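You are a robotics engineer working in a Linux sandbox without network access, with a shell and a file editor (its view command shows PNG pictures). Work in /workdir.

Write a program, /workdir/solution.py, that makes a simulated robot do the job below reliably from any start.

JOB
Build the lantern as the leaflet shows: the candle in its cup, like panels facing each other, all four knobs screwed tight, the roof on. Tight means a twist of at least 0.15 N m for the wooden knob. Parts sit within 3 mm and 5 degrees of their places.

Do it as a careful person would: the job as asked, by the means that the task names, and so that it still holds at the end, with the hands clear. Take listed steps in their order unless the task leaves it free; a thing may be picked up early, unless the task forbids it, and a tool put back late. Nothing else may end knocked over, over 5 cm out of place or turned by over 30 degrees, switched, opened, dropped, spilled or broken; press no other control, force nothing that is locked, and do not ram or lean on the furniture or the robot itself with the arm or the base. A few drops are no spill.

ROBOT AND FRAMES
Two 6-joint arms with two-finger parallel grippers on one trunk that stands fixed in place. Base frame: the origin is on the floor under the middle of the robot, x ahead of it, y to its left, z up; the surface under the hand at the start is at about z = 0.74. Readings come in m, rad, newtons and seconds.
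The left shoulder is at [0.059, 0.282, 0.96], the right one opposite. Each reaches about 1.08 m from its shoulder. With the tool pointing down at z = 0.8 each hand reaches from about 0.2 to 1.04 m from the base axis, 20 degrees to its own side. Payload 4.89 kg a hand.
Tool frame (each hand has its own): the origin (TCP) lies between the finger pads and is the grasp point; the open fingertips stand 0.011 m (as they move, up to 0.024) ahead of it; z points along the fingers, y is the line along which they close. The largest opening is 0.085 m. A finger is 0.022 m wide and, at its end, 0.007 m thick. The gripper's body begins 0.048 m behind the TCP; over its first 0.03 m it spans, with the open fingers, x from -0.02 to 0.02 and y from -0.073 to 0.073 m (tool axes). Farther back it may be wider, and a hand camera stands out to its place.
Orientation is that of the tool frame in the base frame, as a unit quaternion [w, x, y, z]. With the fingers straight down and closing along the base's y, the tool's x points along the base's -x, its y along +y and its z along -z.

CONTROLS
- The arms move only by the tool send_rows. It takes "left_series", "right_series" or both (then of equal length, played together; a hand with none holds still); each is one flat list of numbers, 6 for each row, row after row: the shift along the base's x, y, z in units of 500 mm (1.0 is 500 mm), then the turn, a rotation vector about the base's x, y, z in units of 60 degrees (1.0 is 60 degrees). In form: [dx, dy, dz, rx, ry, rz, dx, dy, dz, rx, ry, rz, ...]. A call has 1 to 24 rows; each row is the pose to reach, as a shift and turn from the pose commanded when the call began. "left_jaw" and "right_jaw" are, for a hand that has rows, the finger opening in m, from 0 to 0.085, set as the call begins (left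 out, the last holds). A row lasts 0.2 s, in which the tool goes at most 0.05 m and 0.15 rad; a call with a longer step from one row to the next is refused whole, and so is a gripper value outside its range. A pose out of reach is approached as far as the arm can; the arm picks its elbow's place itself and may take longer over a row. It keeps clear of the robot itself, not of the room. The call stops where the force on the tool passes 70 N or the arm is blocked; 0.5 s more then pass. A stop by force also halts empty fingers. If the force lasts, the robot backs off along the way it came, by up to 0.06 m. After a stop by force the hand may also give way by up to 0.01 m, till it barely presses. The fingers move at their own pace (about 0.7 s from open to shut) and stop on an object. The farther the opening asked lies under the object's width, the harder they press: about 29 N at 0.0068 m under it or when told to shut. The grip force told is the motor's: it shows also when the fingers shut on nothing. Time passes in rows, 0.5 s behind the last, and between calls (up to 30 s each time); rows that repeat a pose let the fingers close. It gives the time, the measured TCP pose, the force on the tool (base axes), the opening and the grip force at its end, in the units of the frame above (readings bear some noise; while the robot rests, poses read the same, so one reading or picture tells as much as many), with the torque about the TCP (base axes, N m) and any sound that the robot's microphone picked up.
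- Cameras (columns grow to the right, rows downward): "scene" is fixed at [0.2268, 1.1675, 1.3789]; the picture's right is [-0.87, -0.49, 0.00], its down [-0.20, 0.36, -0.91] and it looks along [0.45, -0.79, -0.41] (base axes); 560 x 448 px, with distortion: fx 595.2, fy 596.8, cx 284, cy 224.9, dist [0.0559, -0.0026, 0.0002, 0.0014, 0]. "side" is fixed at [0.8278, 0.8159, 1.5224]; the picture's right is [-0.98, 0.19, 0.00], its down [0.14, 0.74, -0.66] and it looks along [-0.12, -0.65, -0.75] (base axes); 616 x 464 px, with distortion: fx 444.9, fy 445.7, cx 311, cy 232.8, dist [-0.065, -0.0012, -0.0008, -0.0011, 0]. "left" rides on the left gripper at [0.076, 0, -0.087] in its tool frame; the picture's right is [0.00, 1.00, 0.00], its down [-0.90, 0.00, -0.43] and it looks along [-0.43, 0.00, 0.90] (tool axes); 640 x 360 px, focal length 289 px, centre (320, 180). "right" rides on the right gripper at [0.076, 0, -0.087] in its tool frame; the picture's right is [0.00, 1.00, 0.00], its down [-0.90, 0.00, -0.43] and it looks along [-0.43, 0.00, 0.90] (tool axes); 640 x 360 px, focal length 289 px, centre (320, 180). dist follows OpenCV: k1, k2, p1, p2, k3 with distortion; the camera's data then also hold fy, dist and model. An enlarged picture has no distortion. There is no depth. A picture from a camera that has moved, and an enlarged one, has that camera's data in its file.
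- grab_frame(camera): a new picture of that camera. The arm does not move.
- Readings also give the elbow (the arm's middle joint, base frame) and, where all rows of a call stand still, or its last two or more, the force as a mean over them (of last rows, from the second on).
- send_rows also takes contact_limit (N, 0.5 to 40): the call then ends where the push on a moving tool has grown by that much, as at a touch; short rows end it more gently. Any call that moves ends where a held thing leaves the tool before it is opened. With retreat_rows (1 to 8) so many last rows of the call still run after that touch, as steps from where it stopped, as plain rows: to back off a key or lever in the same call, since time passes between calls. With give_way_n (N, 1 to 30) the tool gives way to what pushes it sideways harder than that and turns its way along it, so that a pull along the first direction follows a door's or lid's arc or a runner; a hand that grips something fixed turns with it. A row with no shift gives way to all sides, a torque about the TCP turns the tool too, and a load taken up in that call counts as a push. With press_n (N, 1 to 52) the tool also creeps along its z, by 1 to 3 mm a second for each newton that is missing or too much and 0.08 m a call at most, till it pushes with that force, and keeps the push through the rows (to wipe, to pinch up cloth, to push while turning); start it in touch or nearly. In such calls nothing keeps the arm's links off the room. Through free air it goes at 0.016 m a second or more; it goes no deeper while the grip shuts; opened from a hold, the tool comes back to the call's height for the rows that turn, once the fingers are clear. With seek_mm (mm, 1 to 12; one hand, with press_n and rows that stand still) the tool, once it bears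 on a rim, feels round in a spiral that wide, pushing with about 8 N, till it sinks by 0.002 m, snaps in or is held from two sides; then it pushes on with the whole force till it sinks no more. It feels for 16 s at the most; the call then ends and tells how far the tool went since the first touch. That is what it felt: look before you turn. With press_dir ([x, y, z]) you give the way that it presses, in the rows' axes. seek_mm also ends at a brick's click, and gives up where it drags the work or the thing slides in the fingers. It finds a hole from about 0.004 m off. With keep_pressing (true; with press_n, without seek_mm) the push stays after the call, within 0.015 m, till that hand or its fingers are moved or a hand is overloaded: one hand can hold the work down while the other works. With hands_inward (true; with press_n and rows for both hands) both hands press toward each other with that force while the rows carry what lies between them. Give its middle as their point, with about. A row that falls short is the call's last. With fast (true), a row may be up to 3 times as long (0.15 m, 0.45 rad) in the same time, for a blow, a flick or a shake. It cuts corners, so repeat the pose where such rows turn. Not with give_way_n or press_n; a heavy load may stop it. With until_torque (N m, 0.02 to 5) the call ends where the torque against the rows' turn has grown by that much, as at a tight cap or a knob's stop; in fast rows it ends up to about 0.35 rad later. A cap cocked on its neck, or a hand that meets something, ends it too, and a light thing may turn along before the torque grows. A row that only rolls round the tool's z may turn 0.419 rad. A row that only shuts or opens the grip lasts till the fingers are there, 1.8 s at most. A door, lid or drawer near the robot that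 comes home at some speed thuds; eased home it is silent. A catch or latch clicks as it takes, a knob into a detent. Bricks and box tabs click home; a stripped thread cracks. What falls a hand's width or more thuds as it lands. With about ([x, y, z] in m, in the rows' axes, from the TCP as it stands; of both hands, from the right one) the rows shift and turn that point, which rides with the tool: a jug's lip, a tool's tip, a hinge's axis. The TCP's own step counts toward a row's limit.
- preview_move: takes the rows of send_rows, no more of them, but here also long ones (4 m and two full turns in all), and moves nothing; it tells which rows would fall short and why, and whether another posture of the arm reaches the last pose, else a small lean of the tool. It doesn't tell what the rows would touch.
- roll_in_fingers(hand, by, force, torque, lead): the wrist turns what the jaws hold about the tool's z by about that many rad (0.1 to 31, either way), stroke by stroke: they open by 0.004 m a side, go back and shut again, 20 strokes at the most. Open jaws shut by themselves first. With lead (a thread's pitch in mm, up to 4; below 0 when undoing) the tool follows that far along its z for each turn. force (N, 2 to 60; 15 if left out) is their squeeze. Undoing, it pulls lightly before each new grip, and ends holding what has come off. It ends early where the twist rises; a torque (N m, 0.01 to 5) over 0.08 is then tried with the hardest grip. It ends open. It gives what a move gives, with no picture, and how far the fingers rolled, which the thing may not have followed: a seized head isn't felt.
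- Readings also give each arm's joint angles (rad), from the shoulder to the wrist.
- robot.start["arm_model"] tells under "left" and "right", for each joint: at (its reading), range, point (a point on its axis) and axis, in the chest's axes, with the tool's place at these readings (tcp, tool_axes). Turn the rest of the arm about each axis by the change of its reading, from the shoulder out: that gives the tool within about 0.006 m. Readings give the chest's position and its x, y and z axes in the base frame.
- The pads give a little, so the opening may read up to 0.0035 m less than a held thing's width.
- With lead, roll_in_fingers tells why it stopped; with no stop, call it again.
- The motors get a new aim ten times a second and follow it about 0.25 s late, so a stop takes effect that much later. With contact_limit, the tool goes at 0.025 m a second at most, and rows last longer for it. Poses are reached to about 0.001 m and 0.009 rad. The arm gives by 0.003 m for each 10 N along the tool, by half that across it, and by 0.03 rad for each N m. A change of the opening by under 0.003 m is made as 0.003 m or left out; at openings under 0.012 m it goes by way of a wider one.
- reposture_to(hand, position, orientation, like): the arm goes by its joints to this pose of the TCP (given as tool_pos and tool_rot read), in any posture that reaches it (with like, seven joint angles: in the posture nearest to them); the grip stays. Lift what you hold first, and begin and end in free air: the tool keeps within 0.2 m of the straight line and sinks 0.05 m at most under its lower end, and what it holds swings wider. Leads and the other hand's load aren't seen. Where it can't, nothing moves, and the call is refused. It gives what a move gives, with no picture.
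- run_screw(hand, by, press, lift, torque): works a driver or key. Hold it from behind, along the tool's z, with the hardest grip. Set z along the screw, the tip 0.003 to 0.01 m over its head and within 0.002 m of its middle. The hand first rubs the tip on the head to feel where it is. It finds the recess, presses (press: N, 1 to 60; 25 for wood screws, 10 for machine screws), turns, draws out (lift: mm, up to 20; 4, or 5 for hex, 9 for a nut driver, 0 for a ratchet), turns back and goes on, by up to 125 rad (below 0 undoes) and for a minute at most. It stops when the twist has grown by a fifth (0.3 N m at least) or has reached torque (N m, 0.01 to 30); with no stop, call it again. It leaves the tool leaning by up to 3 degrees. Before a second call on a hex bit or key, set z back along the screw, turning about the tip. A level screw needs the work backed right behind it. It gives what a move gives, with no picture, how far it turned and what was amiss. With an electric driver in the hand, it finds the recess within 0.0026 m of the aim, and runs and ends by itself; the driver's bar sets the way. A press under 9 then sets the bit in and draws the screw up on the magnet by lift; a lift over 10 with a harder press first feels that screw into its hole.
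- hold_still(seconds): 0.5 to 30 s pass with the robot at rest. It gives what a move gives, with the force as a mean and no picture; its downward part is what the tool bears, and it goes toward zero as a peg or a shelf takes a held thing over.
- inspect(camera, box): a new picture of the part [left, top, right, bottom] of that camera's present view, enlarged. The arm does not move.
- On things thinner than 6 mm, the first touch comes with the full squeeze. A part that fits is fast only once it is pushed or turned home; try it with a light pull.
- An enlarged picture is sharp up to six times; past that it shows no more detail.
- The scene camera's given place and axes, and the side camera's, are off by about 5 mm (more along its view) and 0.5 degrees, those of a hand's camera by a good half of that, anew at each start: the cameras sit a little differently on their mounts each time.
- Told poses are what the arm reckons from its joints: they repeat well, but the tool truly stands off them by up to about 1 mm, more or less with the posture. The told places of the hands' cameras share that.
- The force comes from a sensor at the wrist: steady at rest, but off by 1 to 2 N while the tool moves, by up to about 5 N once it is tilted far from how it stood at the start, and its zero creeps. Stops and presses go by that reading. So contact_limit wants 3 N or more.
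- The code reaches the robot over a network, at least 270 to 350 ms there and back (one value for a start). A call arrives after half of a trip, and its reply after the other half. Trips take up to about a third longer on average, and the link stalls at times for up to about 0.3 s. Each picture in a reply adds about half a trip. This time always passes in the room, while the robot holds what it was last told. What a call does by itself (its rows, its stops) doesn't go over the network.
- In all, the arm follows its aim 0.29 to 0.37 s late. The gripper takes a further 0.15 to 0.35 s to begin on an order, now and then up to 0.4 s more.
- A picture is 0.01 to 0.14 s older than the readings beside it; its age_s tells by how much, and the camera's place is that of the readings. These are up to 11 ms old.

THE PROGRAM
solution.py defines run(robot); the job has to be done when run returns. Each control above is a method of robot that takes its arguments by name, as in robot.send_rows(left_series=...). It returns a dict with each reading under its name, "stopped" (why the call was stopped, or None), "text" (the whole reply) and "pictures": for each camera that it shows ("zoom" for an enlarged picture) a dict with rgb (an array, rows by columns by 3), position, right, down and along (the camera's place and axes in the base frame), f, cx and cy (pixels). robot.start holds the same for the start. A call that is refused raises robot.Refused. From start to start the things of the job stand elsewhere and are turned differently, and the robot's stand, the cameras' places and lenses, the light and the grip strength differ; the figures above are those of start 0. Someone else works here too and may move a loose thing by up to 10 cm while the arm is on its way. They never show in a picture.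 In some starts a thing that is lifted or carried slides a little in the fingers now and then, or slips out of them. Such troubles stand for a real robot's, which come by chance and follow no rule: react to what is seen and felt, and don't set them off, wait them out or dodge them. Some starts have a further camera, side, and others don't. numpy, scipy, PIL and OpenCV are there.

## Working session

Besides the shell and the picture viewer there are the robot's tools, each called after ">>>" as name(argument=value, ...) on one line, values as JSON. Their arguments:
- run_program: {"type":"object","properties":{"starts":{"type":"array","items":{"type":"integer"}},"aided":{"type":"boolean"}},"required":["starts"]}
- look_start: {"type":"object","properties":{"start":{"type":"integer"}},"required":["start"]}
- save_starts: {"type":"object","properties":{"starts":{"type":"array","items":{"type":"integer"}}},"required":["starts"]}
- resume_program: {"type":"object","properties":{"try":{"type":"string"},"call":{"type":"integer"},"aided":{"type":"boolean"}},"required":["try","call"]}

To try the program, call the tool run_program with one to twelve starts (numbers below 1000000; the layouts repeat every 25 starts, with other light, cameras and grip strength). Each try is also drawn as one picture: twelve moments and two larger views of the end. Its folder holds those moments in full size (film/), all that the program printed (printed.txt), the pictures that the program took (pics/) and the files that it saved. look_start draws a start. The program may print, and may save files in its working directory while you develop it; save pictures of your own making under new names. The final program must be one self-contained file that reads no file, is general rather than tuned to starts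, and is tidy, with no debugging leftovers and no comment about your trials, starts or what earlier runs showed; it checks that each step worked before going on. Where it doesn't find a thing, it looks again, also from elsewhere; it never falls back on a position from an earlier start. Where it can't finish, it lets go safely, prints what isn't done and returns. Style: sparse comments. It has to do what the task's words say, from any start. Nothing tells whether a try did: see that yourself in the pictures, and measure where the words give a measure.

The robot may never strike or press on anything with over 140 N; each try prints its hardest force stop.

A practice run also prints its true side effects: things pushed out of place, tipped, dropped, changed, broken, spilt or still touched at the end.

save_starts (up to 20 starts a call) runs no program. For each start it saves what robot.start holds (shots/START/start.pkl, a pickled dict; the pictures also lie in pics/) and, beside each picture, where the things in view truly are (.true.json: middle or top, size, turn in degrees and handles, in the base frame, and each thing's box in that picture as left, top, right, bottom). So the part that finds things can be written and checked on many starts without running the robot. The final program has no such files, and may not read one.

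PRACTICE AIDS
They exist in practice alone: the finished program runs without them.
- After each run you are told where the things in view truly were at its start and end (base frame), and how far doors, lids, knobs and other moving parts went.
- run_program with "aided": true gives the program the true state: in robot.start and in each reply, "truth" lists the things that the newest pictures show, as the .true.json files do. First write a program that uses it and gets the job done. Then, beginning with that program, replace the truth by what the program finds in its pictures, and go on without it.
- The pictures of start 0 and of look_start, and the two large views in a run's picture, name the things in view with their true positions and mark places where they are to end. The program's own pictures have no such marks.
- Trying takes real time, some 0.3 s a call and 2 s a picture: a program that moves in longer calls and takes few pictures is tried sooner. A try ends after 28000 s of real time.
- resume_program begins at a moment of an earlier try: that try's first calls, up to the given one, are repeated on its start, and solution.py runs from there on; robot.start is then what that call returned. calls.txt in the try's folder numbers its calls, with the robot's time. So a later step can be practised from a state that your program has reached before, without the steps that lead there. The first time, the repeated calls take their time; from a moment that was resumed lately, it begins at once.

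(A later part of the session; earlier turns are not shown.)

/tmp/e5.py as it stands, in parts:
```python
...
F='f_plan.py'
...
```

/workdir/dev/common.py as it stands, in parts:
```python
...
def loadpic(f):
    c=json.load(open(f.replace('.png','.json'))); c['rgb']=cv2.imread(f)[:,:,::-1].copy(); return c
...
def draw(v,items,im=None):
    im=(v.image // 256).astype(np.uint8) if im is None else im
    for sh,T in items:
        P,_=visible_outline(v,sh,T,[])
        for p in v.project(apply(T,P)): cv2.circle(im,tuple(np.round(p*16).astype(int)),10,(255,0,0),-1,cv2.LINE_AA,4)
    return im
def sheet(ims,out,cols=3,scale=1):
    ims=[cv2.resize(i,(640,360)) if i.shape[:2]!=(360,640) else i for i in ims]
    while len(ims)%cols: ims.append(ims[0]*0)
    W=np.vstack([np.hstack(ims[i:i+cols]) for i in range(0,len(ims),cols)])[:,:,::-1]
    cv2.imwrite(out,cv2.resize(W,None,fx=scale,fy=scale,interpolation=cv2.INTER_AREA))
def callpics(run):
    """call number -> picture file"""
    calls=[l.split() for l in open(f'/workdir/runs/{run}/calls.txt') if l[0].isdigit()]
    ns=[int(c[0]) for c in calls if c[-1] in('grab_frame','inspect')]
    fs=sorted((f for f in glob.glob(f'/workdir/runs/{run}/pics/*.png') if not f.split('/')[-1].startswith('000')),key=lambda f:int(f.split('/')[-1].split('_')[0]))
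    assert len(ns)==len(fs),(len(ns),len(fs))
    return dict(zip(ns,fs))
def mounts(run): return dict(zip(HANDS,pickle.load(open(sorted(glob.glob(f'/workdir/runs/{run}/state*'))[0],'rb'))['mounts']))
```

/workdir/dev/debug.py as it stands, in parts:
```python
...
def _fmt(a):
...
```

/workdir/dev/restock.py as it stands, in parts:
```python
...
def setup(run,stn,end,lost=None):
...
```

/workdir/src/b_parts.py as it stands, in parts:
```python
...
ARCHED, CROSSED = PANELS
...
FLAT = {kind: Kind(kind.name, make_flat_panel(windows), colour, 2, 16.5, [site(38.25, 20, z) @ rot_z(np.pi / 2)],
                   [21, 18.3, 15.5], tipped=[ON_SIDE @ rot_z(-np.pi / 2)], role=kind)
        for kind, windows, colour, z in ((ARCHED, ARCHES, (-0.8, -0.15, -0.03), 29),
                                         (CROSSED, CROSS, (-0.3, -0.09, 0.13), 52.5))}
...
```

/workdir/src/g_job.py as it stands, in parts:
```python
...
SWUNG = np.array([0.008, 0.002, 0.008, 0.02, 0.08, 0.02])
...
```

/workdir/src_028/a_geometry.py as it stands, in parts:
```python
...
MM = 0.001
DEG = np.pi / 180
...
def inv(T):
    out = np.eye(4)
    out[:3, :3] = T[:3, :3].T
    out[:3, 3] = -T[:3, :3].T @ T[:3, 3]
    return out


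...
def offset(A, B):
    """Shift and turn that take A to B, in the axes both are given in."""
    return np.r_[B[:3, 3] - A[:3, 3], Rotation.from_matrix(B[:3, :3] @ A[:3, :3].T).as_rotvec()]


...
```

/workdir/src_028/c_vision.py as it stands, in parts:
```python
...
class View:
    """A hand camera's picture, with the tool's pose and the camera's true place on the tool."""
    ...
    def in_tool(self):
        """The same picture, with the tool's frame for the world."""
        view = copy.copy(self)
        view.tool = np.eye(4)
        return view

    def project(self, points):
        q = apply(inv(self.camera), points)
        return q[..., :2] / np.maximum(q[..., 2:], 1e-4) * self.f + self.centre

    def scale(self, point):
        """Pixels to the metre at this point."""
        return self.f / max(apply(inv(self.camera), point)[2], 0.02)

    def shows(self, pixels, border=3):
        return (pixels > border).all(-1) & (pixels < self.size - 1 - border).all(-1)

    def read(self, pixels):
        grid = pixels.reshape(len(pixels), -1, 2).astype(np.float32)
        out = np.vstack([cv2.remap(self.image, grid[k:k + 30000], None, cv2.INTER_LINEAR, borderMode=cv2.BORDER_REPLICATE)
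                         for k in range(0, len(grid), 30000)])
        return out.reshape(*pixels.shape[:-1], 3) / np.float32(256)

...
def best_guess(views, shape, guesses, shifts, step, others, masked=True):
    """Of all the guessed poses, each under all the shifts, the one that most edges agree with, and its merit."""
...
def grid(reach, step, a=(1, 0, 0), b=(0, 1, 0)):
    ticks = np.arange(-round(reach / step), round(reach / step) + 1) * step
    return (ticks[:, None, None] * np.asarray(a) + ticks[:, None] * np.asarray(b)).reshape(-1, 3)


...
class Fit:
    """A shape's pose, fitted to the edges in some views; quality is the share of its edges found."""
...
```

```bash
cd /workdir; cat lg.py | head -20; python3 lg.py 030 78 0 150 | cut -c1-220 | head -90
```

```text
"""lg.py run start [from [to]] [-a]: the dev log without the plain moves (-a: with)"""
import sys,glob,re
a=[x for x in sys.argv[1:] if x!='-a']; d=sorted(glob.glob(f'/workdir/runs/{int(a[0]):03d}_start{a[1]}'))
lo=int(a[2]) if len(a)>2 else 0; hi=int(a[3]) if len(a)>3 else 1e9; n=0
for l in open(d[0]+'/log.txt'):
    m=re.match(r'#(\d+)',l); n=int(m.group(1)) if m else n
    if lo<=n<=hi and 'TEXT ["stopped in row' not in l and ('-a' in sys.argv or (' rows ' not in l and 'found' not in l and ' slot ' not in l and 'TEXT' not in l)):
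        print(re.sub(r" rows.*","",l.rstrip()).replace('the force on the tool changed by as much as was asked','touch').replace('np.float64','')[:170])
#0 cwd /workdir/runs/030_start78 [('post', 2, 0.8, 10, 12), ('arched panel', 1, 0.55, 0, 122), ('top frame', 1, 0.33, 0, 235)]
#5 calibrate left 0.9163819106109632
#26 calibrate right 0.962803283944623
#42 base left (701.4 9.1 873.3|-173.3 t0.1) (777.1 18.0 738.7|51.7 t0.0) (732.4 12.7 738.7|51.7 t0.0) (732.4 12.7 738.7|51.7 t0.0) []
#45   measure base (776.8 18.0 738.6|51.6 t0.1) <-0.34 0.02 -0.15|0.07 -0.09 -0.09> q 0.66 n 524
#47   width 0.0056
#53   lantern (724.8 11.2 742.0|52.1 t0.1) <-7.58 -1.54 3.21|0.07 0.11 0.34> q 0.57 n 610
#53 ===== cup cpu 33 rss 191
#53 plan cup left (950.3 20.0 766.2|150.0 t15.0) -> (720.2 11.8 791.8|172.1 t14.9) 1.25
#55   measure cup (952.8 18.1 739.3|-0.0 t0.0) <-1.63 0.42 0.93|-0.01 -0.01 -0.00> q 0.66 n 136
#57   width 0.0505
#64   grip cup <-1.33 0.01 -1.69|-0.02 -0.19 0.01> q 0.66 0.65 n 110
#64   lantern (727.2 11.9 739.1|52.2 t0.1) <2.39 0.70 -2.89|-0.03 -0.22 0.15> q 0.64 n 377
#64   near <-0.14 -0.16 0.13|0.02 0.02 -0.22> q 0.55 n 77
#65   over <1.45 0.25 8.36|0.10 -0.07 -0.10>
#66   probe [0. 0. 0.] below rim 1.6 no
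#68   over <1.25 0.55 7.36|0.10 -0.07 -0.10>
#69   probe [-1.  0.  0.] below rim 1.8 no
#71   over <-0.15 -0.25 8.26|0.10 -0.07 -0.10>
#72   probe [ 0. -1.  0.] below rim 1.8 no
#74   over <-0.45 0.65 6.96|0.10 -0.07 -0.10>
#75   probe [0. 1. 0.] below rim 1.6 no
#77   over <-0.65 -0.15 7.26|0.10 -0.07 -0.10>
#78   probe [1. 0. 0.] below rim 1.7 no
#80   over <0.15 -0.85 7.66|0.10 -0.07 -0.10>
#81   probe [-1. -1.  0.] below rim 1.7 no
#83   over <1.45 1.25 6.86|0.10 -0.07 -0.10>
#84   probe [-1.  1.  0.] below rim 1.7 no
#86   over <-0.45 0.05 9.16|0.10 -0.07 -0.10>
#87   probe [ 1. -1.  0.] below rim 1.8 no
#89   over <-1.25 1.95 7.86|0.10 -0.07 -0.10>
#90   probe [1. 1. 0.] below rim -2.2 no
#92   over <1.75 0.15 9.86|0.10 -0.07 -0.10>
#93   probe [-2.  0.  0.] below rim 1.9 no
#95   over <0.45 -2.35 7.06|0.10 -0.07 -0.10>
#96   probe [ 0. -2.  0.] below rim -2.1 no
#98   over <-0.05 2.05 9.86|0.10 -0.07 -0.10>
#99   probe [0. 2. 0.] below rim -2.0 no
#101   over <-1.85 0.15 9.16|0.10 -0.07 -0.10>
#102   probe [2. 0. 0.] below rim -2.0 no
#107   grip cup <-0.02 -0.02 0.03|0.03 0.00 -0.01> q 0.66 0.65 n 110
#107   lantern (727.1 11.9 739.1|52.2 t0.2) <-0.12 0.05 0.07|0.02 -0.04 -0.01> q 0.64 n 366
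#107   near <0.17 -0.10 -0.14|0.06 0.03 0.06> q 0.60 n 76
#108   over <2.00 0.50 8.85|0.05 -0.03 -0.03>
#109   probe [0. 0. 0.] below rim 1.7 no
#111   over <1.40 -0.11 7.45|0.07 -0.03 -0.14>
#112   probe [-1.  0.  0.] below rim 1.6 no
#114   over <-0.40 -0.00 7.75|0.05 -0.03 -0.03>
#115   probe [ 0. -1.  0.] below rim 1.7 no
#117   over <-0.20 1.00 7.15|0.05 -0.03 -0.03>
#118   probe [0. 1. 0.] below rim 1.5 no
#120   over <-1.20 0.10 7.85|0.05 -0.03 -0.03>
#121   probe [1. 0. 0.] below rim 1.6 no
#123   over <1.00 -0.70 7.55|0.05 -0.03 -0.03>
#124   probe [-1. -1.  0.] below rim 1.7 no
#126   over <0.60 0.30 7.35|0.05 -0.03 -0.03>
#127   probe [-1.  1.  0.] below rim 1.9 no
#129   over <-2.00 -1.60 8.25|0.05 -0.03 -0.03>
#130   probe [ 1. -1.  0.] below rim -2.3 no
#132   over <-0.90 0.80 9.05|0.05 -0.03 -0.03>
#133   probe [1. 1. 0.] below rim -2.1 no
#135   over <1.65 0.80 9.74|0.06 0.08 -0.03>
#136   probe [-2.  0.  0.] below rim 1.5 no
#138   over <0.80 -2.50 8.85|0.05 -0.03 -0.03>
#139   probe [ 0. -2.  0.] below rim -2.3 no
#141   over <0.10 1.60 10.35|0.05 -0.03 -0.03>
#142   probe [0. 2. 0.] below rim 1.6 no
#144   over <-1.90 0.80 7.15|0.05 -0.03 -0.03>
#145   probe [2. 0. 0.] below rim -2.4 no
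#150   grip cup <-0.00 0.00 -0.01|-0.00 -0.00 0.00> q 0.66 0.65 n 110
#150   lantern (727.1 12.0 739.2|52.1 t0.1) <0.04 0.03 0.09|-0.11 0.08 -0.12> q 0.63 n 367
#150   near <0.08 -0.09 -0.05|0.07 0.01 0.06> q 0.65 n 78
```

```bash
cd /workdir; ls runs/030_start76 | head -80 | tr '\n' ' '; ls runs/030_start76/film; python3 lg.py 030 76 225 400 -a| grep -v "^#[0-9]* [LR] " | cut -c1-200 | head -70
```

```text
calls.txt d0044_measure.jpg d0051_grip.jpg d0058_measure.jpg d0066_lantern.jpg d0069_measure.jpg d0077_lantern.jpg d0079_measure.jpg d0087_lantern.jpg d0090_measure.jpg d0099_grip.jpg d0099_lantern.jpg d0099_near.jpg d0107_check.jpg d0107_lantern.jpg d0109_measure.jpg d0118_grip.jpg d0118_lantern.jpg d0118_near.jpg d0125_check.jpg d0125_lantern.jpg d0128_measure.jpg d0136_grip.jpg d0136_lantern.jpg d0136_near.jpg d0146_check.jpg d0146_lantern.jpg d0148_measure.jpg d0157_grip.jpg d0157_lantern.jpg d0157_near.jpg d0165_check.jpg d0165_lantern.jpg d0167_measure.jpg d0176_grip.jpg d0176_lantern.jpg d0176_near.jpg d0186_check.jpg d0186_lantern.jpg d0188_measure.jpg d0197_grip.jpg d0197_lantern.jpg d0197_near.jpg d0205_check.jpg d0205_lantern.jpg d0207_measure.jpg d0216_grip.jpg d0216_lantern.jpg d0216_near.jpg d0224_check.jpg d0224_lantern.jpg d0226_measure.jpg d0270_check.jpg d0270_lantern.jpg d0308_check.jpg d0308_lantern.jpg d0346_check.jpg d0346_lantern.jpg film film.png log.txt pics printed.txt solution.py state0087.pkl state0107.pkl state0125.pkl state0146.pkl state0165.pkl state0186.pkl state0205.pkl state0224.pkl 00_0s.png
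01_28s.png
02_62s.png
03_115s.png
04_153s.png
05_201s.png
06_269s.png
07_341s.png
08_423s.png
09_523s.png
10_699s.png
11_869s.png
#226   measure arched panel (895.5 114.0 745.4|90.0 t0.1) <-0.59 -0.63 0.01|0.00 0.00 0.08> q 0.70 n 75
#228   width 0.0059
#231 INJECT arched panel (809.8 72.6 916.7|121.1 t10.9)
#232 TEXT ['heard: thud']
#233 SETBACK the arched panel slipped out of the fingers
#270   lantern (730.3 -15.2 741.6|63.4 t0.1) <-0.31 -0.25 0.27|-0.01 0.10 0.17> q 0.59 n 9186
#270   slot crossed panel (809.9 114.9 747.7|90.5 t0.1) 0.2 0.0
#270   slot crossed panel (853.8 114.5 746.3|90.1 t0.1) 0.57 0.48
#270   slot crossed panel (895.3 114.4 747.1|91.1 t0.1) 0.16 0.0
#270   slot crossed panel (937.3 113.6 746.7|90.1 t0.1) 0.46 0.5
#270   slot crossed panel (809.9 114.9 747.7|90.5 t0.1) 0.2 0.0
#270   slot crossed panel (853.8 114.5 746.3|90.1 t0.1) 0.57 0.48
#270   slot crossed panel (895.3 114.4 747.1|91.1 t0.1) 0.16 0.0
#270   slot crossed panel (937.3 113.6 746.7|90.1 t0.1) 0.46 0.5
#270   found crossed panel (853.8 114.5 746.3|90.1 t0.1) standing 0.49
#270   found crossed panel (937.3 113.6 746.7|90.1 t0.1) standing 0.41
#270   found top frame (1114.5 -509.6 740.9|7.1 t0.1) standing 0.69
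#270   found roof (844.8 -586.2 740.7|28.2 t0.0) standing 0.52
#270   found knob (814.3 -461.0 741.0|21.1 t0.0) standing 0.6
#270   found knob (1051.5 -246.9 741.4|9.8 t0.0) standing 0.59
#270   found knob (905.0 -283.2 741.0|13.3 t0.0) standing 0.58
#270   found knob (961.0 -248.8 741.3|35.8 t0.0) standing 0.57
#270   check arched panel <0.85 -0.63 15.76|-0.06 -0.06 -0.03> q 0.23 0.23 n 305
#270   found arched panel (765.7 71.5 782.6|172.2 t15.7) perched 0.25
#270   found arched panel (739.2 103.7 760.7|160.9 t8.6) perched 0.19
#270   found arched panel (760.5 69.4 775.2|176.3 t16.2) perched 0.19
#270   found arched panel (715.2 75.7 772.9|113.7 t13.0) perched 0.19
#270   found arched panel (715.2 75.4 772.2|113.7 t13.0) perched 0.17
#270   found arched panel (757.1 78.2 791.6|133.3 t27.8) perched 0.15
#270   found arched panel (761.5 72.7 771.5|170.8 t16.4) perched 0.15
#270   found arched panel (741.1 135.7 789.6|29.9 t24.3) perched 0.14
#270   found arched panel (743.3 65.5 783.4|170.8 t1.0) perched 0.13
#270   found arched panel (732.7 145.9 808.8|27.3 t101.2) perched 0.13
#270   found arched panel (754.8 141.3 770.6|31.1 t93.3) perched 0.13
#270   found arched panel (766.2 66.6 776.1|-0.0 t16.9) perched 0.12
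#270   found arched panel (735.0 142.7 801.8|25.7 t99.4) perched 0.12
#270   found arched panel (754.1 130.5 759.0|35.3 t85.3) perched 0.12
#270   found arched panel (766.6 14.3 829.7|70.6 t8.4) perched 0.11
#308   lantern (730.1 -14.2 741.1|63.5 t0.1) <-0.28 0.99 -0.46|0.14 0.04 0.14> q 0.55 n 8921
#308   slot crossed panel (810.2 116.5 746.8|90.1 t0.1) 0.18 0.0
#308   slot crossed panel (853.6 115.0 746.1|90.0 t0.1) 0.51 0.53
#308   slot crossed panel (895.7 116.6 747.0|90.1 t0.1) 0.17 0.0
#308   slot crossed panel (938.2 114.9 745.9|90.3 t0.1) 0.52 0.5
#308   slot crossed panel (810.2 116.5 746.8|90.1 t0.1) 0.18 0.0
#308   slot crossed panel (853.6 115.0 746.1|90.0 t0.1) 0.51 0.53
#308   slot crossed panel (895.7 116.6 747.0|90.1 t0.1) 0.17 0.0
#308   slot crossed panel (938.2 114.9 745.9|90.3 t0.1) 0.52 0.5
#308   found crossed panel (853.6 115.0 746.1|90.0 t0.1) standing 0.46
#308   found crossed panel (938.2 114.9 745.9|90.3 t0.1) standing 0.46
#308   found top frame (1113.9 -509.4 741.2|7.0 t0.1) standing 0.65
#308   found roof (844.9 -586.0 741.3|28.3 t0.0) standing 0.53
#308   found knob (1051.7 -246.8 740.9|9.3 t0.0) standing 0.58
#308   found knob (905.3 -283.0 740.9|13.0 t0.0) standing 0.57
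#308   found knob (814.3 -460.7 741.6|20.3 t0.0) standing 0.56
#308   found knob (960.9 -248.8 741.8|35.9 t0.0) standing 0.53
#308   check arched panel <2.21 0.73 16.61|0.14 0.13 0.56> q 0.27 0.27 n 321
#308   found arched panel (758.2 51.7 755.3|139.1 t6.0) perched 0.25
#308   found arched panel (772.2 69.1 792.8|140.9 t17.7) perched 0.17
#308   found arched panel (781.3 62.2 780.3|139.0 t16.6) perched 0.16
#308   found arched panel (776.2 68.0 790.2|133.5 t15.5) perched 0.15
#308   found arched panel (763.9 48.8 778.4|129.0 t4.7) perched 0.15
#308   found arched panel (760.2 50.4 790.3|132.7 t0.7) perched 0.14
#308   found arched panel (763.6 48.6 779.4|129.8 t5.6) perched 0.12
#308   found arched panel (765.1 46.2 786.5|128.6 t4.5) perched 0.11
#308   found arched panel (778.0 65.5 789.1|132.7 t16.1) perched 0.1
#346   lantern (730.4 -15.4 741.3|63.3 t0.1) <0.34 -1.17 0.21|-0.18 -0.00 -0.16> q 0.55 n 9256
#346   slot crossed panel (806.6 111.7 747.1|90.3 t0.1) 0.19 0.0
#346   slot crossed panel (852.7 114.9 746.4|90.2 t0.1) 0.48 0.52
#346   slot crossed panel (892.7 119.0 746.9|89.9 t0.1) 0.18 0.0
#346   slot crossed panel (937.6 115.5 746.1|89.7 t0.1) 0.53 0.51
```

View /workdir/runs/030_start76/film.png

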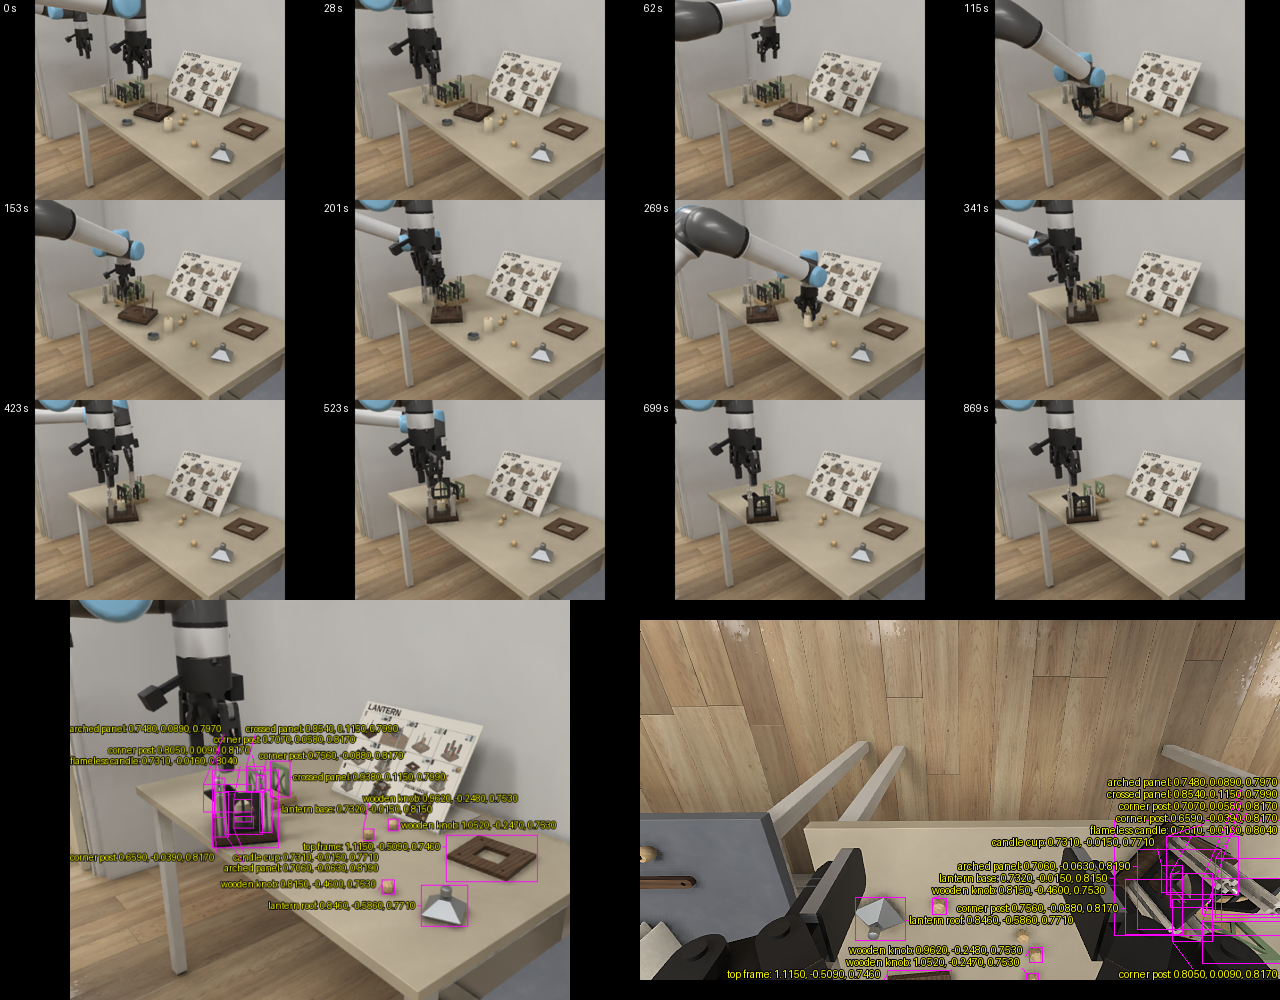

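```bash
cd /workdir; ls runs/030_start76/pics | grep png | awk -F_ '$1>=233 && $1<=271' | tr '\n' ' '; cat mont.py; cat dev/restock.py
```

```text
233_zoom.png 240_left.png 241_zoom.png 243_left.png 251_left.png 252_zoom.png 253_zoom.png 261_left.png 262_zoom.png 264_left.png import sys
from PIL import Image
def mont(files,out,cols=3,scale=1.0):
    ims=[Image.open(f).convert('RGB') for f in files]
    w=max(i.width for i in ims);h=max(i.height for i in ims)
    rows=(len(ims)+cols-1)//cols
    W=Image.new('RGB',(w*cols,h*rows))
    for k,i in enumerate(ims): W.paste(i,((k%cols)*w,(k//cols)*h))
    if scale!=1: W=W.resize((int(W.width*scale),int(W.height*scale)),Image.LANCZOS)
    W.save(out)
if __name__=='__main__':
    mont(sys.argv[4:],sys.argv[1],int(sys.argv[2]),float(sys.argv[3]))
"""restock.py RUN STATE_N END_CALL [kind x y z] : offline take_stock on a later survey"""
exec(open('/workdir/dev/common.py').read()); exec(open('/workdir/dev/debug.py').read()); _D['draw']=False
class Robot: start=pickle.load(open('/workdir/shots/0/start.pkl','rb'))
def setup(run,stn,end,lost=None):
    P=callpics(run); b=Builder(Robot())
    dbg_restore(b,pickle.load(open(f'/workdir/runs/{run}/state{stn:04d}.pkl','rb')))
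    M={h.name:h.mount for h in b.hands}
    ns=[n for n in sorted(P) if n<=end and 'zoom' not in P[n]][-18:]
    V=[View(loadpic(P[n]),M[P[n].split('_')[-1][:-4]],0.085) for n in ns]
    if lost:
        t=[t for t in b.scene.things if t.kind.name.startswith(lost[0]) and t.seat is None][0]; t.pose=shift(*(float(x)*MM for x in lost[1:4]))
    return b,Survey(V)
if __name__=='__main__':
    a=sys.argv; b,sv=setup(a[1],int(a[2]),int(a[3]),a[4:] or None); t0=time.process_time()
    def dbg(*a):
        if a[0]!='  slot': print(*map(_fmt,a),'%.0fs'%(time.process_time()-t0))
    print(b.take_stock(sv),'%.0fs'%(time.process_time()-t0),resource.getrusage(resource.RUSAGE_SELF).ru_maxrss//1024)
    ims=[draw(v,[(t.shape,t.pose) for t in b.scene.loose(*STEPS)]) for v in sv.views]
    sheet(ims,'/workdir/m1.png',4,0.6)
```

```bash
cd /workdir; cat dev/common.py; python3 - <<'EOF'
exec(open('/workdir/dev/restock.py').read().split("if __name__")[0])
b,sv=setup('030_start76',224,270)
p=np.array([0.748,0.089,0.797]); ims=[]
for v in sorted(sv.views,key=lambda v:-v.scale(p)):
    u=v.project(p)
    if v.shows(u,10):
        im=(v.image//256).astype(np.uint8); M=np.float32([[3,0,160-3*u[0]],[0,3,160-3*u[1]]])
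        ims.append(cv2.warpAffine(im,M,(320,320),flags=cv2.INTER_CUBIC))
ims=ims[:8]; ims+= [ims[0]*0]*(8-len(ims))
cv2.imwrite('m1.png',np.vstack([np.hstack(ims[:4]),np.hstack(ims[4:])])[:,:,::-1])
EOF
```

```text
import glob,json,pickle,time,sys
def dbg(*a): pass
dbg_draw=dbg_save=dbg
for _f in sorted(glob.glob('/workdir/src/*.py')): exec(compile(open(_f).read(),_f,'exec'))
np.set_printoptions(precision=2,suppress=True,linewidth=170)
def loadpic(f):
    c=json.load(open(f.replace('.png','.json'))); c['rgb']=cv2.imread(f)[:,:,::-1].copy(); return c
def at(x,y,yaw,z=0.74): return pose((x,y,z),(0,0,yaw*DEG))
def draw(v,items,im=None):
    im=(v.image // 256).astype(np.uint8) if im is None else im
    for sh,T in items:
        P,_=visible_outline(v,sh,T,[])
        for p in v.project(apply(T,P)): cv2.circle(im,tuple(np.round(p*16).astype(int)),10,(255,0,0),-1,cv2.LINE_AA,4)
    return im
def sheet(ims,out,cols=3,scale=1):
    ims=[cv2.resize(i,(640,360)) if i.shape[:2]!=(360,640) else i for i in ims]
    while len(ims)%cols: ims.append(ims[0]*0)
    W=np.vstack([np.hstack(ims[i:i+cols]) for i in range(0,len(ims),cols)])[:,:,::-1]
    cv2.imwrite(out,cv2.resize(W,None,fx=scale,fy=scale,interpolation=cv2.INTER_AREA))
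def callpics(run):
    """call number -> picture file"""
    calls=[l.split() for l in open(f'/workdir/runs/{run}/calls.txt') if l[0].isdigit()]
    ns=[int(c[0]) for c in calls if c[-1] in('grab_frame','inspect')]
    fs=sorted((f for f in glob.glob(f'/workdir/runs/{run}/pics/*.png') if not f.split('/')[-1].startswith('000')),key=lambda f:int(f.split('/')[-1].split('_')[0]))
    assert len(ns)==len(fs),(len(ns),len(fs))
    return dict(zip(ns,fs))
def mounts(run): return dict(zip(HANDS,pickle.load(open(sorted(glob.glob(f'/workdir/runs/{run}/state*'))[0],'rb'))['mounts']))
```

View /workdir/m1.png

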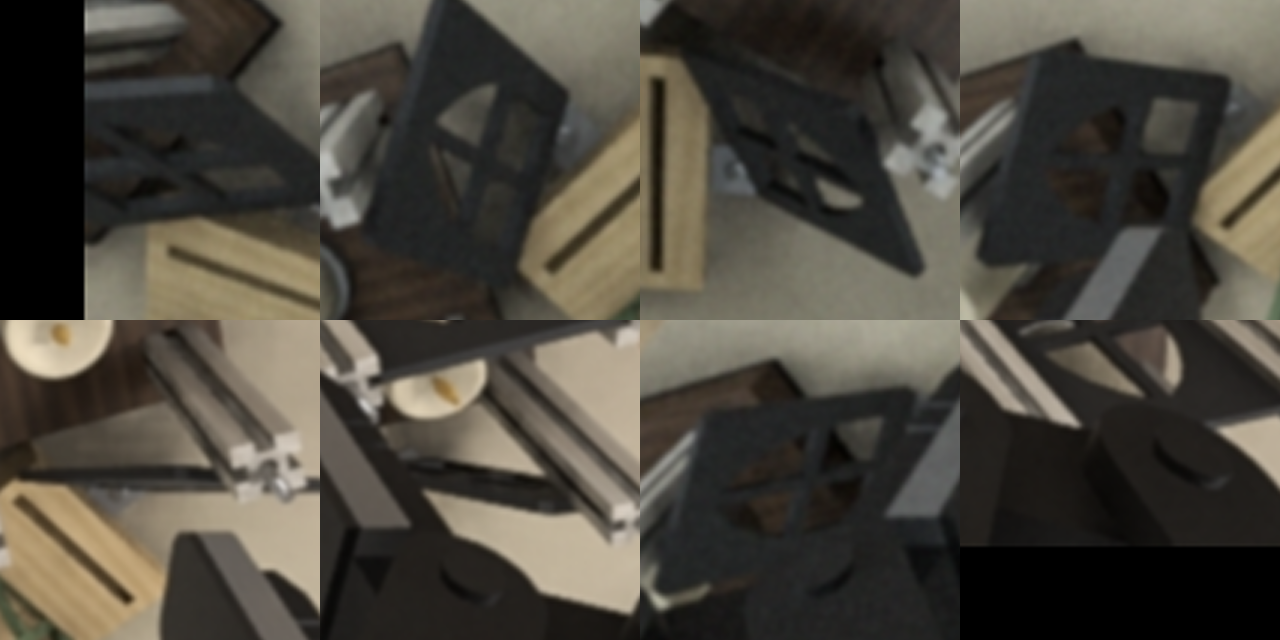

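```bash
cd /workdir; for d in runs/016_* runs/024_* runs/029_*; do if grep -q "slipped" $d/printed.txt; then echo "$d: $(grep -v 'Not found' $d/printed.txt | cut -c1-70 | tr '\n' '|')"; fi; done; for s in 83 85; do echo == $s; python3 lg.py 030 $s | grep -A28 "crossed panel slipped" | cut -c1-150 | head -40; done
```

```text
runs/024_start32: Setback: the knob is not where it was|Setback: the knob slipped out of the fingers|Setback: a knob does not get tight|Giving up: the knob cannot be found|Not done - knob: not built in (1); roof: not built in (1)|
runs/024_start37: Setback: the top frame slipped out of the fingers|The lantern is built.|
runs/024_start47: Setback: the arched panel slipped out of the fingers|The lantern is built.|
runs/024_start49: Setback: the base slipped out of the fingers|Setback: the post slipped out of the fingers|The lantern is built.|
runs/024_start50: Setback: the top frame slipped out of the fingers|The lantern is built.|
runs/024_start51: Setback: the cup is not where it was|Setback: the knob slipped out of the fingers|The lantern is built.|
runs/029_start68: Setback: the crossed panel slipped out of the fingers|Setback: the left hand was stopped (stopped in row 5 (left hand): the |Setback: the left hand was stopped (stopped in row 5 (left hand): the |Setback: the left hand was stopped (stopped in row 5 (left hand): the |Not done - crossed panel: not built in (2); top frame: not built in (1|
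runs/029_start71: Setback: the roof slipped out of the fingers|The lantern is built.|
runs/029_start73: Setback: the post slipped out of the fingers|Setback: no way is clear to move the post|Setback: no way is clear to move the post|The lantern is built.|
== 83
#304 SETBACK the crossed panel slipped out of the fingers
#341   lantern (696.8 -64.4 740.2|54.1 t0.2) <-0.09 0.89 -0.41|0.08 0.03 0.49> q 0.52 n 10299
#341   check crossed panel <1.62 1.82 0.76|0.11 -0.03 -0.17> q 0.26 0.24 n 216
#341   check crossed panel <0.69 1.20 1.48|-0.07 -0.08 -1.16> q 0.32 0.31 n 237
#341 ===== crossed panel cpu 198 rss 349
#341 plan crossed panel left (888.1 114.8 853.6|89.6 t0.1) -> (653.3 -32.9 874.8|-125.9 t0.2) 0.12
#344   measure crossed panel (887.5 114.4 744.8|90.1 t0.1) <-0.56 -0.51 -0.30|0.01 -0.00 0.48> q 0.66 n 64
#346   width 0.0056
#355   grip crossed panel <0.82 -0.06 -1.65|0.02 -0.23 0.06> q 0.82 0.82 n 95
#355   lantern (697.1 -65.3 740.3|53.8 t0.1) <0.26 -0.97 0.16|-0.11 -0.04 -0.32> q 0.64 n 1244
#355   near <0.32 -0.02 0.07|0.02 0.03 0.07> q 0.85 n 125
#356   over <0.61 0.10 108.86|-0.32 0.09 0.21>
#357   probe [0. 0. 0.] below rim 11.0 ok
#359   lowered <1.27 0.27 0.34|0.09 -0.21 0.26>
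#363   lantern (697.5 -65.5 740.4|53.8 t0.1) <0.42 -0.20 0.08|0.05 -0.06 0.02> q 0.61 n 1415
#363   check crossed panel <0.83 0.94 -1.68|-0.12 0.09 0.45> q 0.78 0.42 n 42
#363 ===== crossed panel cpu 199 rss 349
#363 plan crossed panel right (873.1 -38.6 836.2|132.8 t1.5) -> (741.2 -97.7 874.8|-126.2 t0.1) 0.18
#367   measure crossed panel (876.6 -35.0 729.5|133.2 t2.9) <0.77 2.62 1.68|0.99 -1.03 0.41> q 0.69 n 97
#367 plan crossed panel right (872.0 -37.9 837.8|133.2 t2.9) -> (741.2 -97.7 874.8|-126.2 t0.1) 0.07
#369   measure crossed panel (876.0 -36.0 730.1|132.9 t2.7) <-0.61 -0.97 0.57|-1.31 -0.25 -0.36> q 0.66 n 89
#371   width 0.0059
#379   grip crossed panel <5.53 -0.30 -2.91|0.10 -0.39 -0.14> q 0.50 0.54 n 92
#379   lantern (698.0 -65.9 740.7|53.8 t0.2) <0.47 -0.32 0.33|0.01 -0.14 0.02> q 0.59 n 1193
#379   near <-0.26 -0.18 0.24|-0.01 -0.02 0.07> q 0.82 n 124
#381   over <0.24 -0.26 112.47|-0.31 0.09 0.12>
#382   probe [0. 0. 0.] below rim 4.3 no
#384   over <-0.36 0.15 109.97|-0.41 0.03 0.17>
#385   probe [0.  0.5 0. ] below rim 5.9 no
== 85
#394 SETBACK the crossed panel slipped out of the fingers
#431   lantern (696.2 -32.2 741.7|-1.9 t0.0) <-0.07 0.03 -0.05|0.08 0.06 0.08> q 0.63 n 8973
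#431   check crossed panel <-0.28 2.28 -0.47|0.07 -0.04 1.64> q 0.25 0.26 n 142
#431 ===== crossed panel cpu 197 rss 332
#431 plan crossed panel left (687.9 96.5 777.7|103.1 t40.4) -> (766.2 388.8 795.2|-165.0 t37.5) 1.82
#434   measure crossed panel (740.2 62.4 746.9|-163.9 t77.7) <0.21 2.34 0.21|0.05 0.24 0.18> q 0.46 n 178
#436   width 0.0152
#442   grip crossed panel <10.44 -0.12 14.51|0.00 11.50 -0.06> q 0.78 0.78 n 54
#445   lowered <1.02 0.73 -3.88|-0.05 0.19 -0.07>
#448 ===== crossed panel cpu 198 rss 332
#448 plan crossed panel left (735.0 420.0 848.5|-75.0 t0.0) -> (750.2 -34.0 876.2|88.1 t0.0) 0.08
#450   measure crossed panel (739.7 422.5 740.1|-74.3 t0.0) <4.65 2.54 0.15|-0.00 0.01 0.75> q 0.20 n 107
#450 SETBACK the crossed panel is not where it was
#489   lantern (696.2 -32.4 741.4|-2.0 t0.0) <-0.05 -0.21 -0.36|0.01 0.00 -0.14> q 0.62 n 9476
#489   check crossed panel <2.40 1.65 13.07|-0.02 -0.17 1.86> q 0.29 0.29 n 332
#489 ===== crossed panel cpu 208 rss 332
#489 plan crossed panel left (690.6 448.3 765.7|-165.5 t52.5) -> (703.8 451.2 795.2|-165.0 t37.5) 2.38
#492   measure crossed panel (648.2 397.2 743.9|105.1 t90.0) <1.43 -0.23 0.28|-0.00 0.00 0.53> q 0.52 n 78
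#494   width 0.0152
#500   grip crossed panel <2.59 -0.32 -0.64|-0.17 10.91 -0.16> q 0.56 0.56 n 76
#505   lowered <-0.78 0.03 1.00|0.29 -0.24 -0.06>
#508 ===== crossed panel cpu 209 rss 332
#508 plan crossed panel left (735.0 420.0 848.5|105.0 t0.0) -> (750.2 -34.4 875.9|88.0 t0.0) 0.08
#510   measure crossed panel (736.8 420.0 740.1|104.3 t0.0) <1.78 -0.01 0.13|-0.00 -0.00 -0.68> q 0.27 n 77
#510 SETBACK the crossed panel is not where it was
#549   lantern (696.2 -32.5 741.5|-1.9 t0.0) <0.00 -0.09 0.16|-0.05 0.04 0.10> q 0.63 n 6992
#549   check crossed panel <0.09 2.56 0.99|0.04 -0.13 -0.14> q 0.39 0.35 n 160
#549 ===== crossed panel cpu 218 rss 332
#549 plan crossed panel left (730.2 435.8 765.3|175.1 t52.5) -> (703.8 451.2 795.2|-165.0 t37.5) 2.44
```

```bash
cd /workdir; D=runs/030_start85; ls $D/d04[3-9]* $D/d05*; python3 mont.py m1.png 2 1 $D/d0434_measure.jpg $D/d0442_grip.jpg $D/d0492_measure.jpg $D/d0500_grip.jpg $D/d0450_measure.jpg $D/d0510_measure.jpg; python3 lg.py 030 85 492 510 -a | cut -c1-200
```

```text
runs/030_start85/d0431_check.jpg
runs/030_start85/d0431_lantern.jpg
runs/030_start85/d0434_measure.jpg
runs/030_start85/d0442_grip.jpg
runs/030_start85/d0450_measure.jpg
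runs/030_start85/d0489_check.jpg
runs/030_start85/d0489_lantern.jpg
runs/030_start85/d0492_measure.jpg
runs/030_start85/d0500_grip.jpg
runs/030_start85/d0510_measure.jpg
runs/030_start85/d0549_check.jpg
runs/030_start85/d0549_lantern.jpg
runs/030_start85/d0552_measure.jpg
runs/030_start85/d0560_grip.jpg
runs/030_start85/d0570_measure.jpg
#492   measure crossed panel (648.2 397.2 743.9|105.1 t90.0) <1.43 -0.23 0.28|-0.00 0.00 0.53> q 0.52 n 78
#493 L (692.3 449.2 766.1|-165.0 t52.8) w31.9 F[-0.7, -2.1, -0.1] T[0.1, -0.05, -0.24]
#494 L (692.3 449.2 766.1|-165.0 t52.8) w15.2 F[-0.3, -1.8, -0.2] T[0.06, -0.02, -0.24]
#494   width 0.0152
#495 L (692.5 449.2 791.4|-165.0 t52.7) w15.2 F[-0.5, -1.8, -1.0] T[0.07, 0.04, -0.25]
#496 L (693.0 449.1 932.9|-164.7 t37.6) w15.2 F[0.3, -1.0, -0.2] T[0.03, -0.02, -0.12]
#497 L (700.5 450.5 935.5|-164.9 t9.2) w15.2 F[1.1, -0.5, -0.5] T[0.05, 0.16, -0.03]
#498 L (703.8 451.3 891.5|-165.4 t37.2) w15.2 F[2.0, -0.3, 0.8] T[0.0, 0.37, 0.06]
#499 L (703.7 451.0 827.0|-164.9 t37.1) w15.2 F[1.2, 0.0, 0.7] T[-0.03, 0.26, 0.02]
#500   grip crossed panel <2.59 -0.32 -0.64|-0.17 10.91 -0.16> q 0.56 0.56 n 76
#501 L (694.8 449.2 814.6|-165.4 t48.4) w15.2 F[1.9, 0.1, 0.8] T[-0.04, 0.36, 0.01]
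#502 L (695.5 450.2 814.7|-165.5 t47.7) w15.2 F[1.1, -0.5, 1.3] T[-0.01, 0.32, 0.06]
#503 L (695.4 450.2 814.5|-165.5 t48.4) w15.2 F[1.6, -0.3, 1.2] T[-0.03, 0.36, 0.06]
#504 L (695.1 449.5 798.1|-165.5 t48.4) w15.2 F[1.9, -0.9, 1.0] T[0.06, 0.36, 0.11]
#505 L (694.9 449.4 793.4|-165.5 t48.4) w15.2 F[1.8, -0.4, 1.9] T[0.01, 0.31, 0.04] STOP[stopped in row 9 (left hand): touch; the commanded pose now lies on the row's lin
#505   lowered <-0.78 0.03 1.00|0.29 -0.24 -0.06>
#506 L (694.9 449.4 793.4|-165.5 t48.4) w25.1 F[1.6, -0.4, 1.0] T[-0.01, 0.32, 0.04]
#507 L (683.3 446.7 803.7|-165.5 t48.5) w25.1 F[1.8, 0.1, 0.5] T[-0.02, 0.31, 0.0]
#508 TEXT ['heard: thud']
#508 L (683.0 446.6 853.0|-165.5 t48.4) w25.1 F[1.7, -0.7, 1.3] T[0.05, 0.34, 0.09]
#508 ===== crossed panel cpu 209 rss 332
#508 plan crossed panel left (735.0 420.0 848.5|105.0 t0.0) -> (750.2 -34.4 875.9|88.0 t0.0) 0.08
#509 L (735.2 419.6 895.6|105.0 t0.2) w22.4 F[1.6, -1.1, 0.6] T[0.11, 0.22, 0.0]
#510   measure crossed panel (736.8 420.0 740.1|104.3 t0.0) <1.78 -0.01 0.13|-0.00 -0.00 -0.68> q 0.27 n 77
#510 SETBACK the crossed panel is not where it was
```

View /workdir/m1.png

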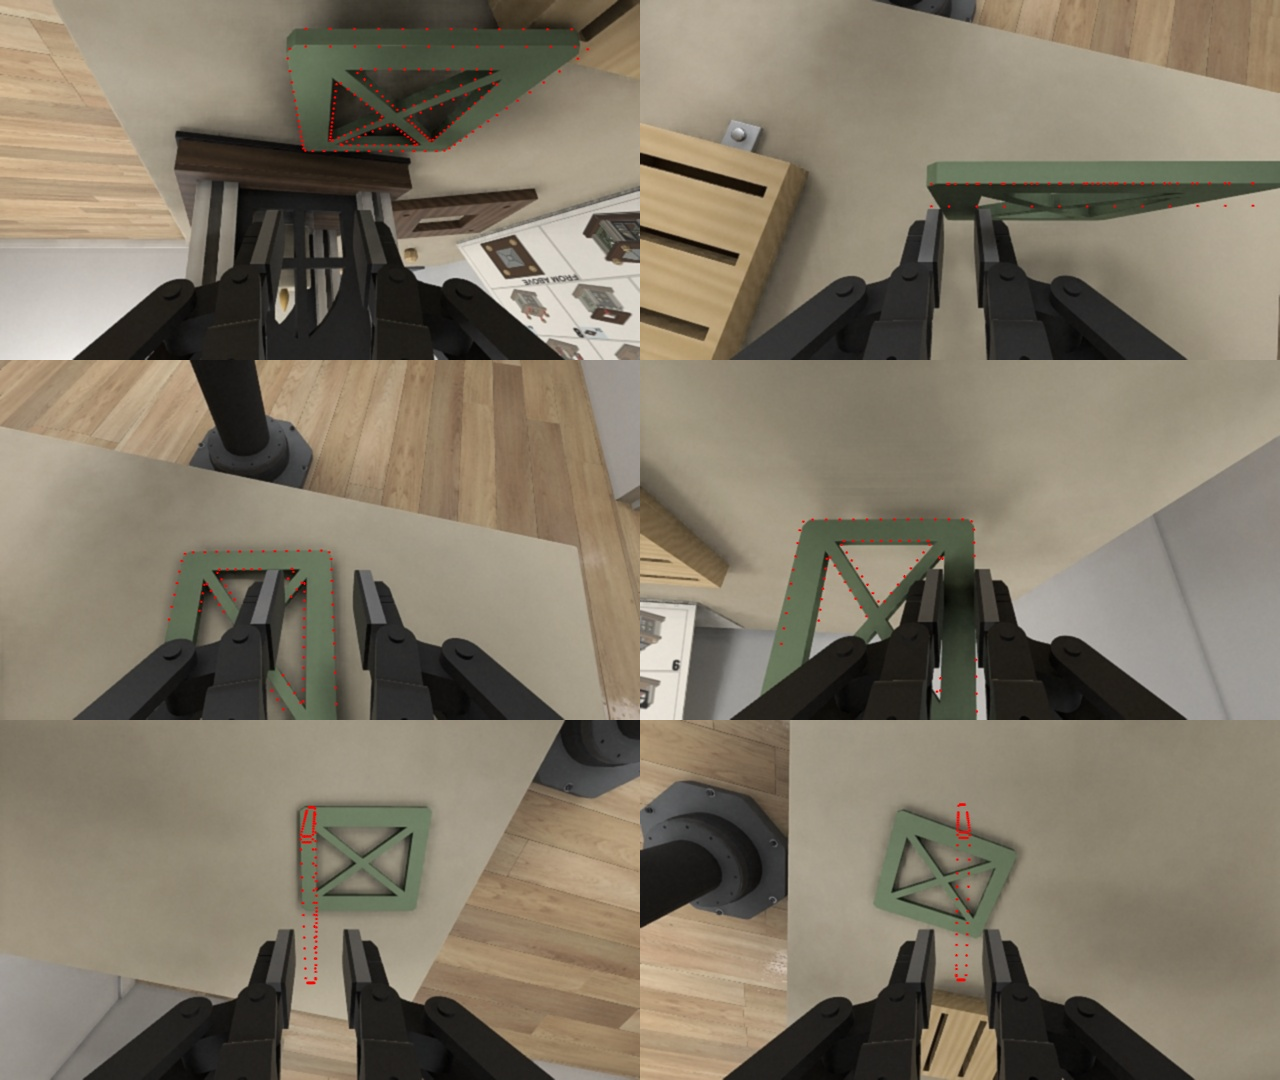

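```bash
cd /workdir; grep -l "t90.0) .*\|t7[0-9]" /dev/null; for f in runs/0{1,2,3}*/log.txt; do awk -v f=$f '/measure (arched|crossed) panel.* t(7|8|9|10)[0-9]\./{m=$0; w=1} w&&/ grip .*panel/{print f, $0; w=0}' $f; done | cut -c1-170; cat > /tmp/g85.py <<'EOF'
exec(open('/workdir/dev/restock.py').read().split("if __name__")[0])
run='030_start85'; P=callpics(run); M=mounts(run); F=FLAT[CROSSED]; ims=[]
for n in (442,500,560):
    v=View(loadpic(P[n]),M['left'],0.0152).in_tool()
    res=[]
    for g in F.grasps:
        G=inv(g)
        if -G[2,3]>0.2: continue
        _,m=best_guess([v],F.shape,[G],grid(3*MM,MM,(1,0,0),(0,0,1)),MM,[])
        res.append((m,G,_))
    res.sort(key=lambda r:-r[0])
    for m,G,B in res[:4]:
        f=Fit([v],F.shape,B,SWUNG); print(n,round(m,2),'rel tilt %.1f'%(np.arcsin(G[2,2])/DEG),_fmt(offset(G,f.pose)),round(f.quality,2),f.count)
    ims.append(draw(v,[(F.shape,Fit([v],F.shape,res[0][2],SWUNG).pose)]))
sheet(ims,'m1.png',2)
EOF
python3 /tmp/g85.py
```

```text
runs/023_start27/log.txt #287   grip crossed panel <-9.56 -0.11 0.97|-0.18 -3.04 -0.38> q 0.47 0.47 n 130
runs/027_start53/log.txt #404   grip crossed panel <0.38 0.89 -0.51|-0.03 0.08 0.32> q 0.46 0.41 n 108
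runs/027_start65/log.txt #342   grip crossed panel <-0.26 -0.77 -0.35|0.06 0.00 0.06> q 0.47 0.46 n 124
runs/030_start85/log.txt #442   grip crossed panel <10.44 -0.12 14.51|0.00 11.50 -0.06> q 0.78 0.78 n 54
runs/030_start85/log.txt #500   grip crossed panel <2.59 -0.32 -0.64|-0.17 10.91 -0.16> q 0.56 0.56 n 76
runs/030_start85/log.txt #560   grip crossed panel <0.90 0.34 -2.53|-0.58 6.88 0.94> q 0.55 0.55 n 76
442 0.65 rel tilt -52.5 <-0.38 0.99 0.94|-0.49 -0.79 -0.12> 0.66 146
442 0.64 rel tilt -52.5 <-0.39 0.99 -1.73|-0.50 -0.79 -0.12> 0.66 146
442 0.59 rel tilt -52.5 <-0.40 1.00 -4.52|-0.50 -0.79 -0.12> 0.67 146
442 0.53 rel tilt -52.5 <-0.67 0.85 1.09|-0.41 -0.92 -0.11> 0.58 104
500 0.67 rel tilt -45.0 <-2.80 -0.68 -1.08|-0.24 1.14 -0.19> 0.56 71
500 0.67 rel tilt -45.0 <-3.18 -0.62 -3.05|-0.34 0.54 -0.20> 0.54 71
500 0.65 rel tilt -52.5 <1.87 -0.40 -2.30|-0.52 1.54 0.03> 0.57 73
500 0.65 rel tilt -52.5 <1.61 -0.45 0.95|-0.02 0.76 0.12> 0.52 72
560 0.62 rel tilt -52.5 <1.29 0.12 -2.06|-1.02 1.15 0.63> 0.5 71
560 0.53 rel tilt -52.5 <2.45 0.18 -4.35|-0.04 3.72 0.90> 0.47 74
560 0.53 rel tilt -60.0 <1.90 0.43 -2.43|-0.19 0.15 0.55> 0.49 72
560 0.52 rel tilt -60.0 <1.90 0.43 0.27|-0.19 0.16 0.54> 0.49 72
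```

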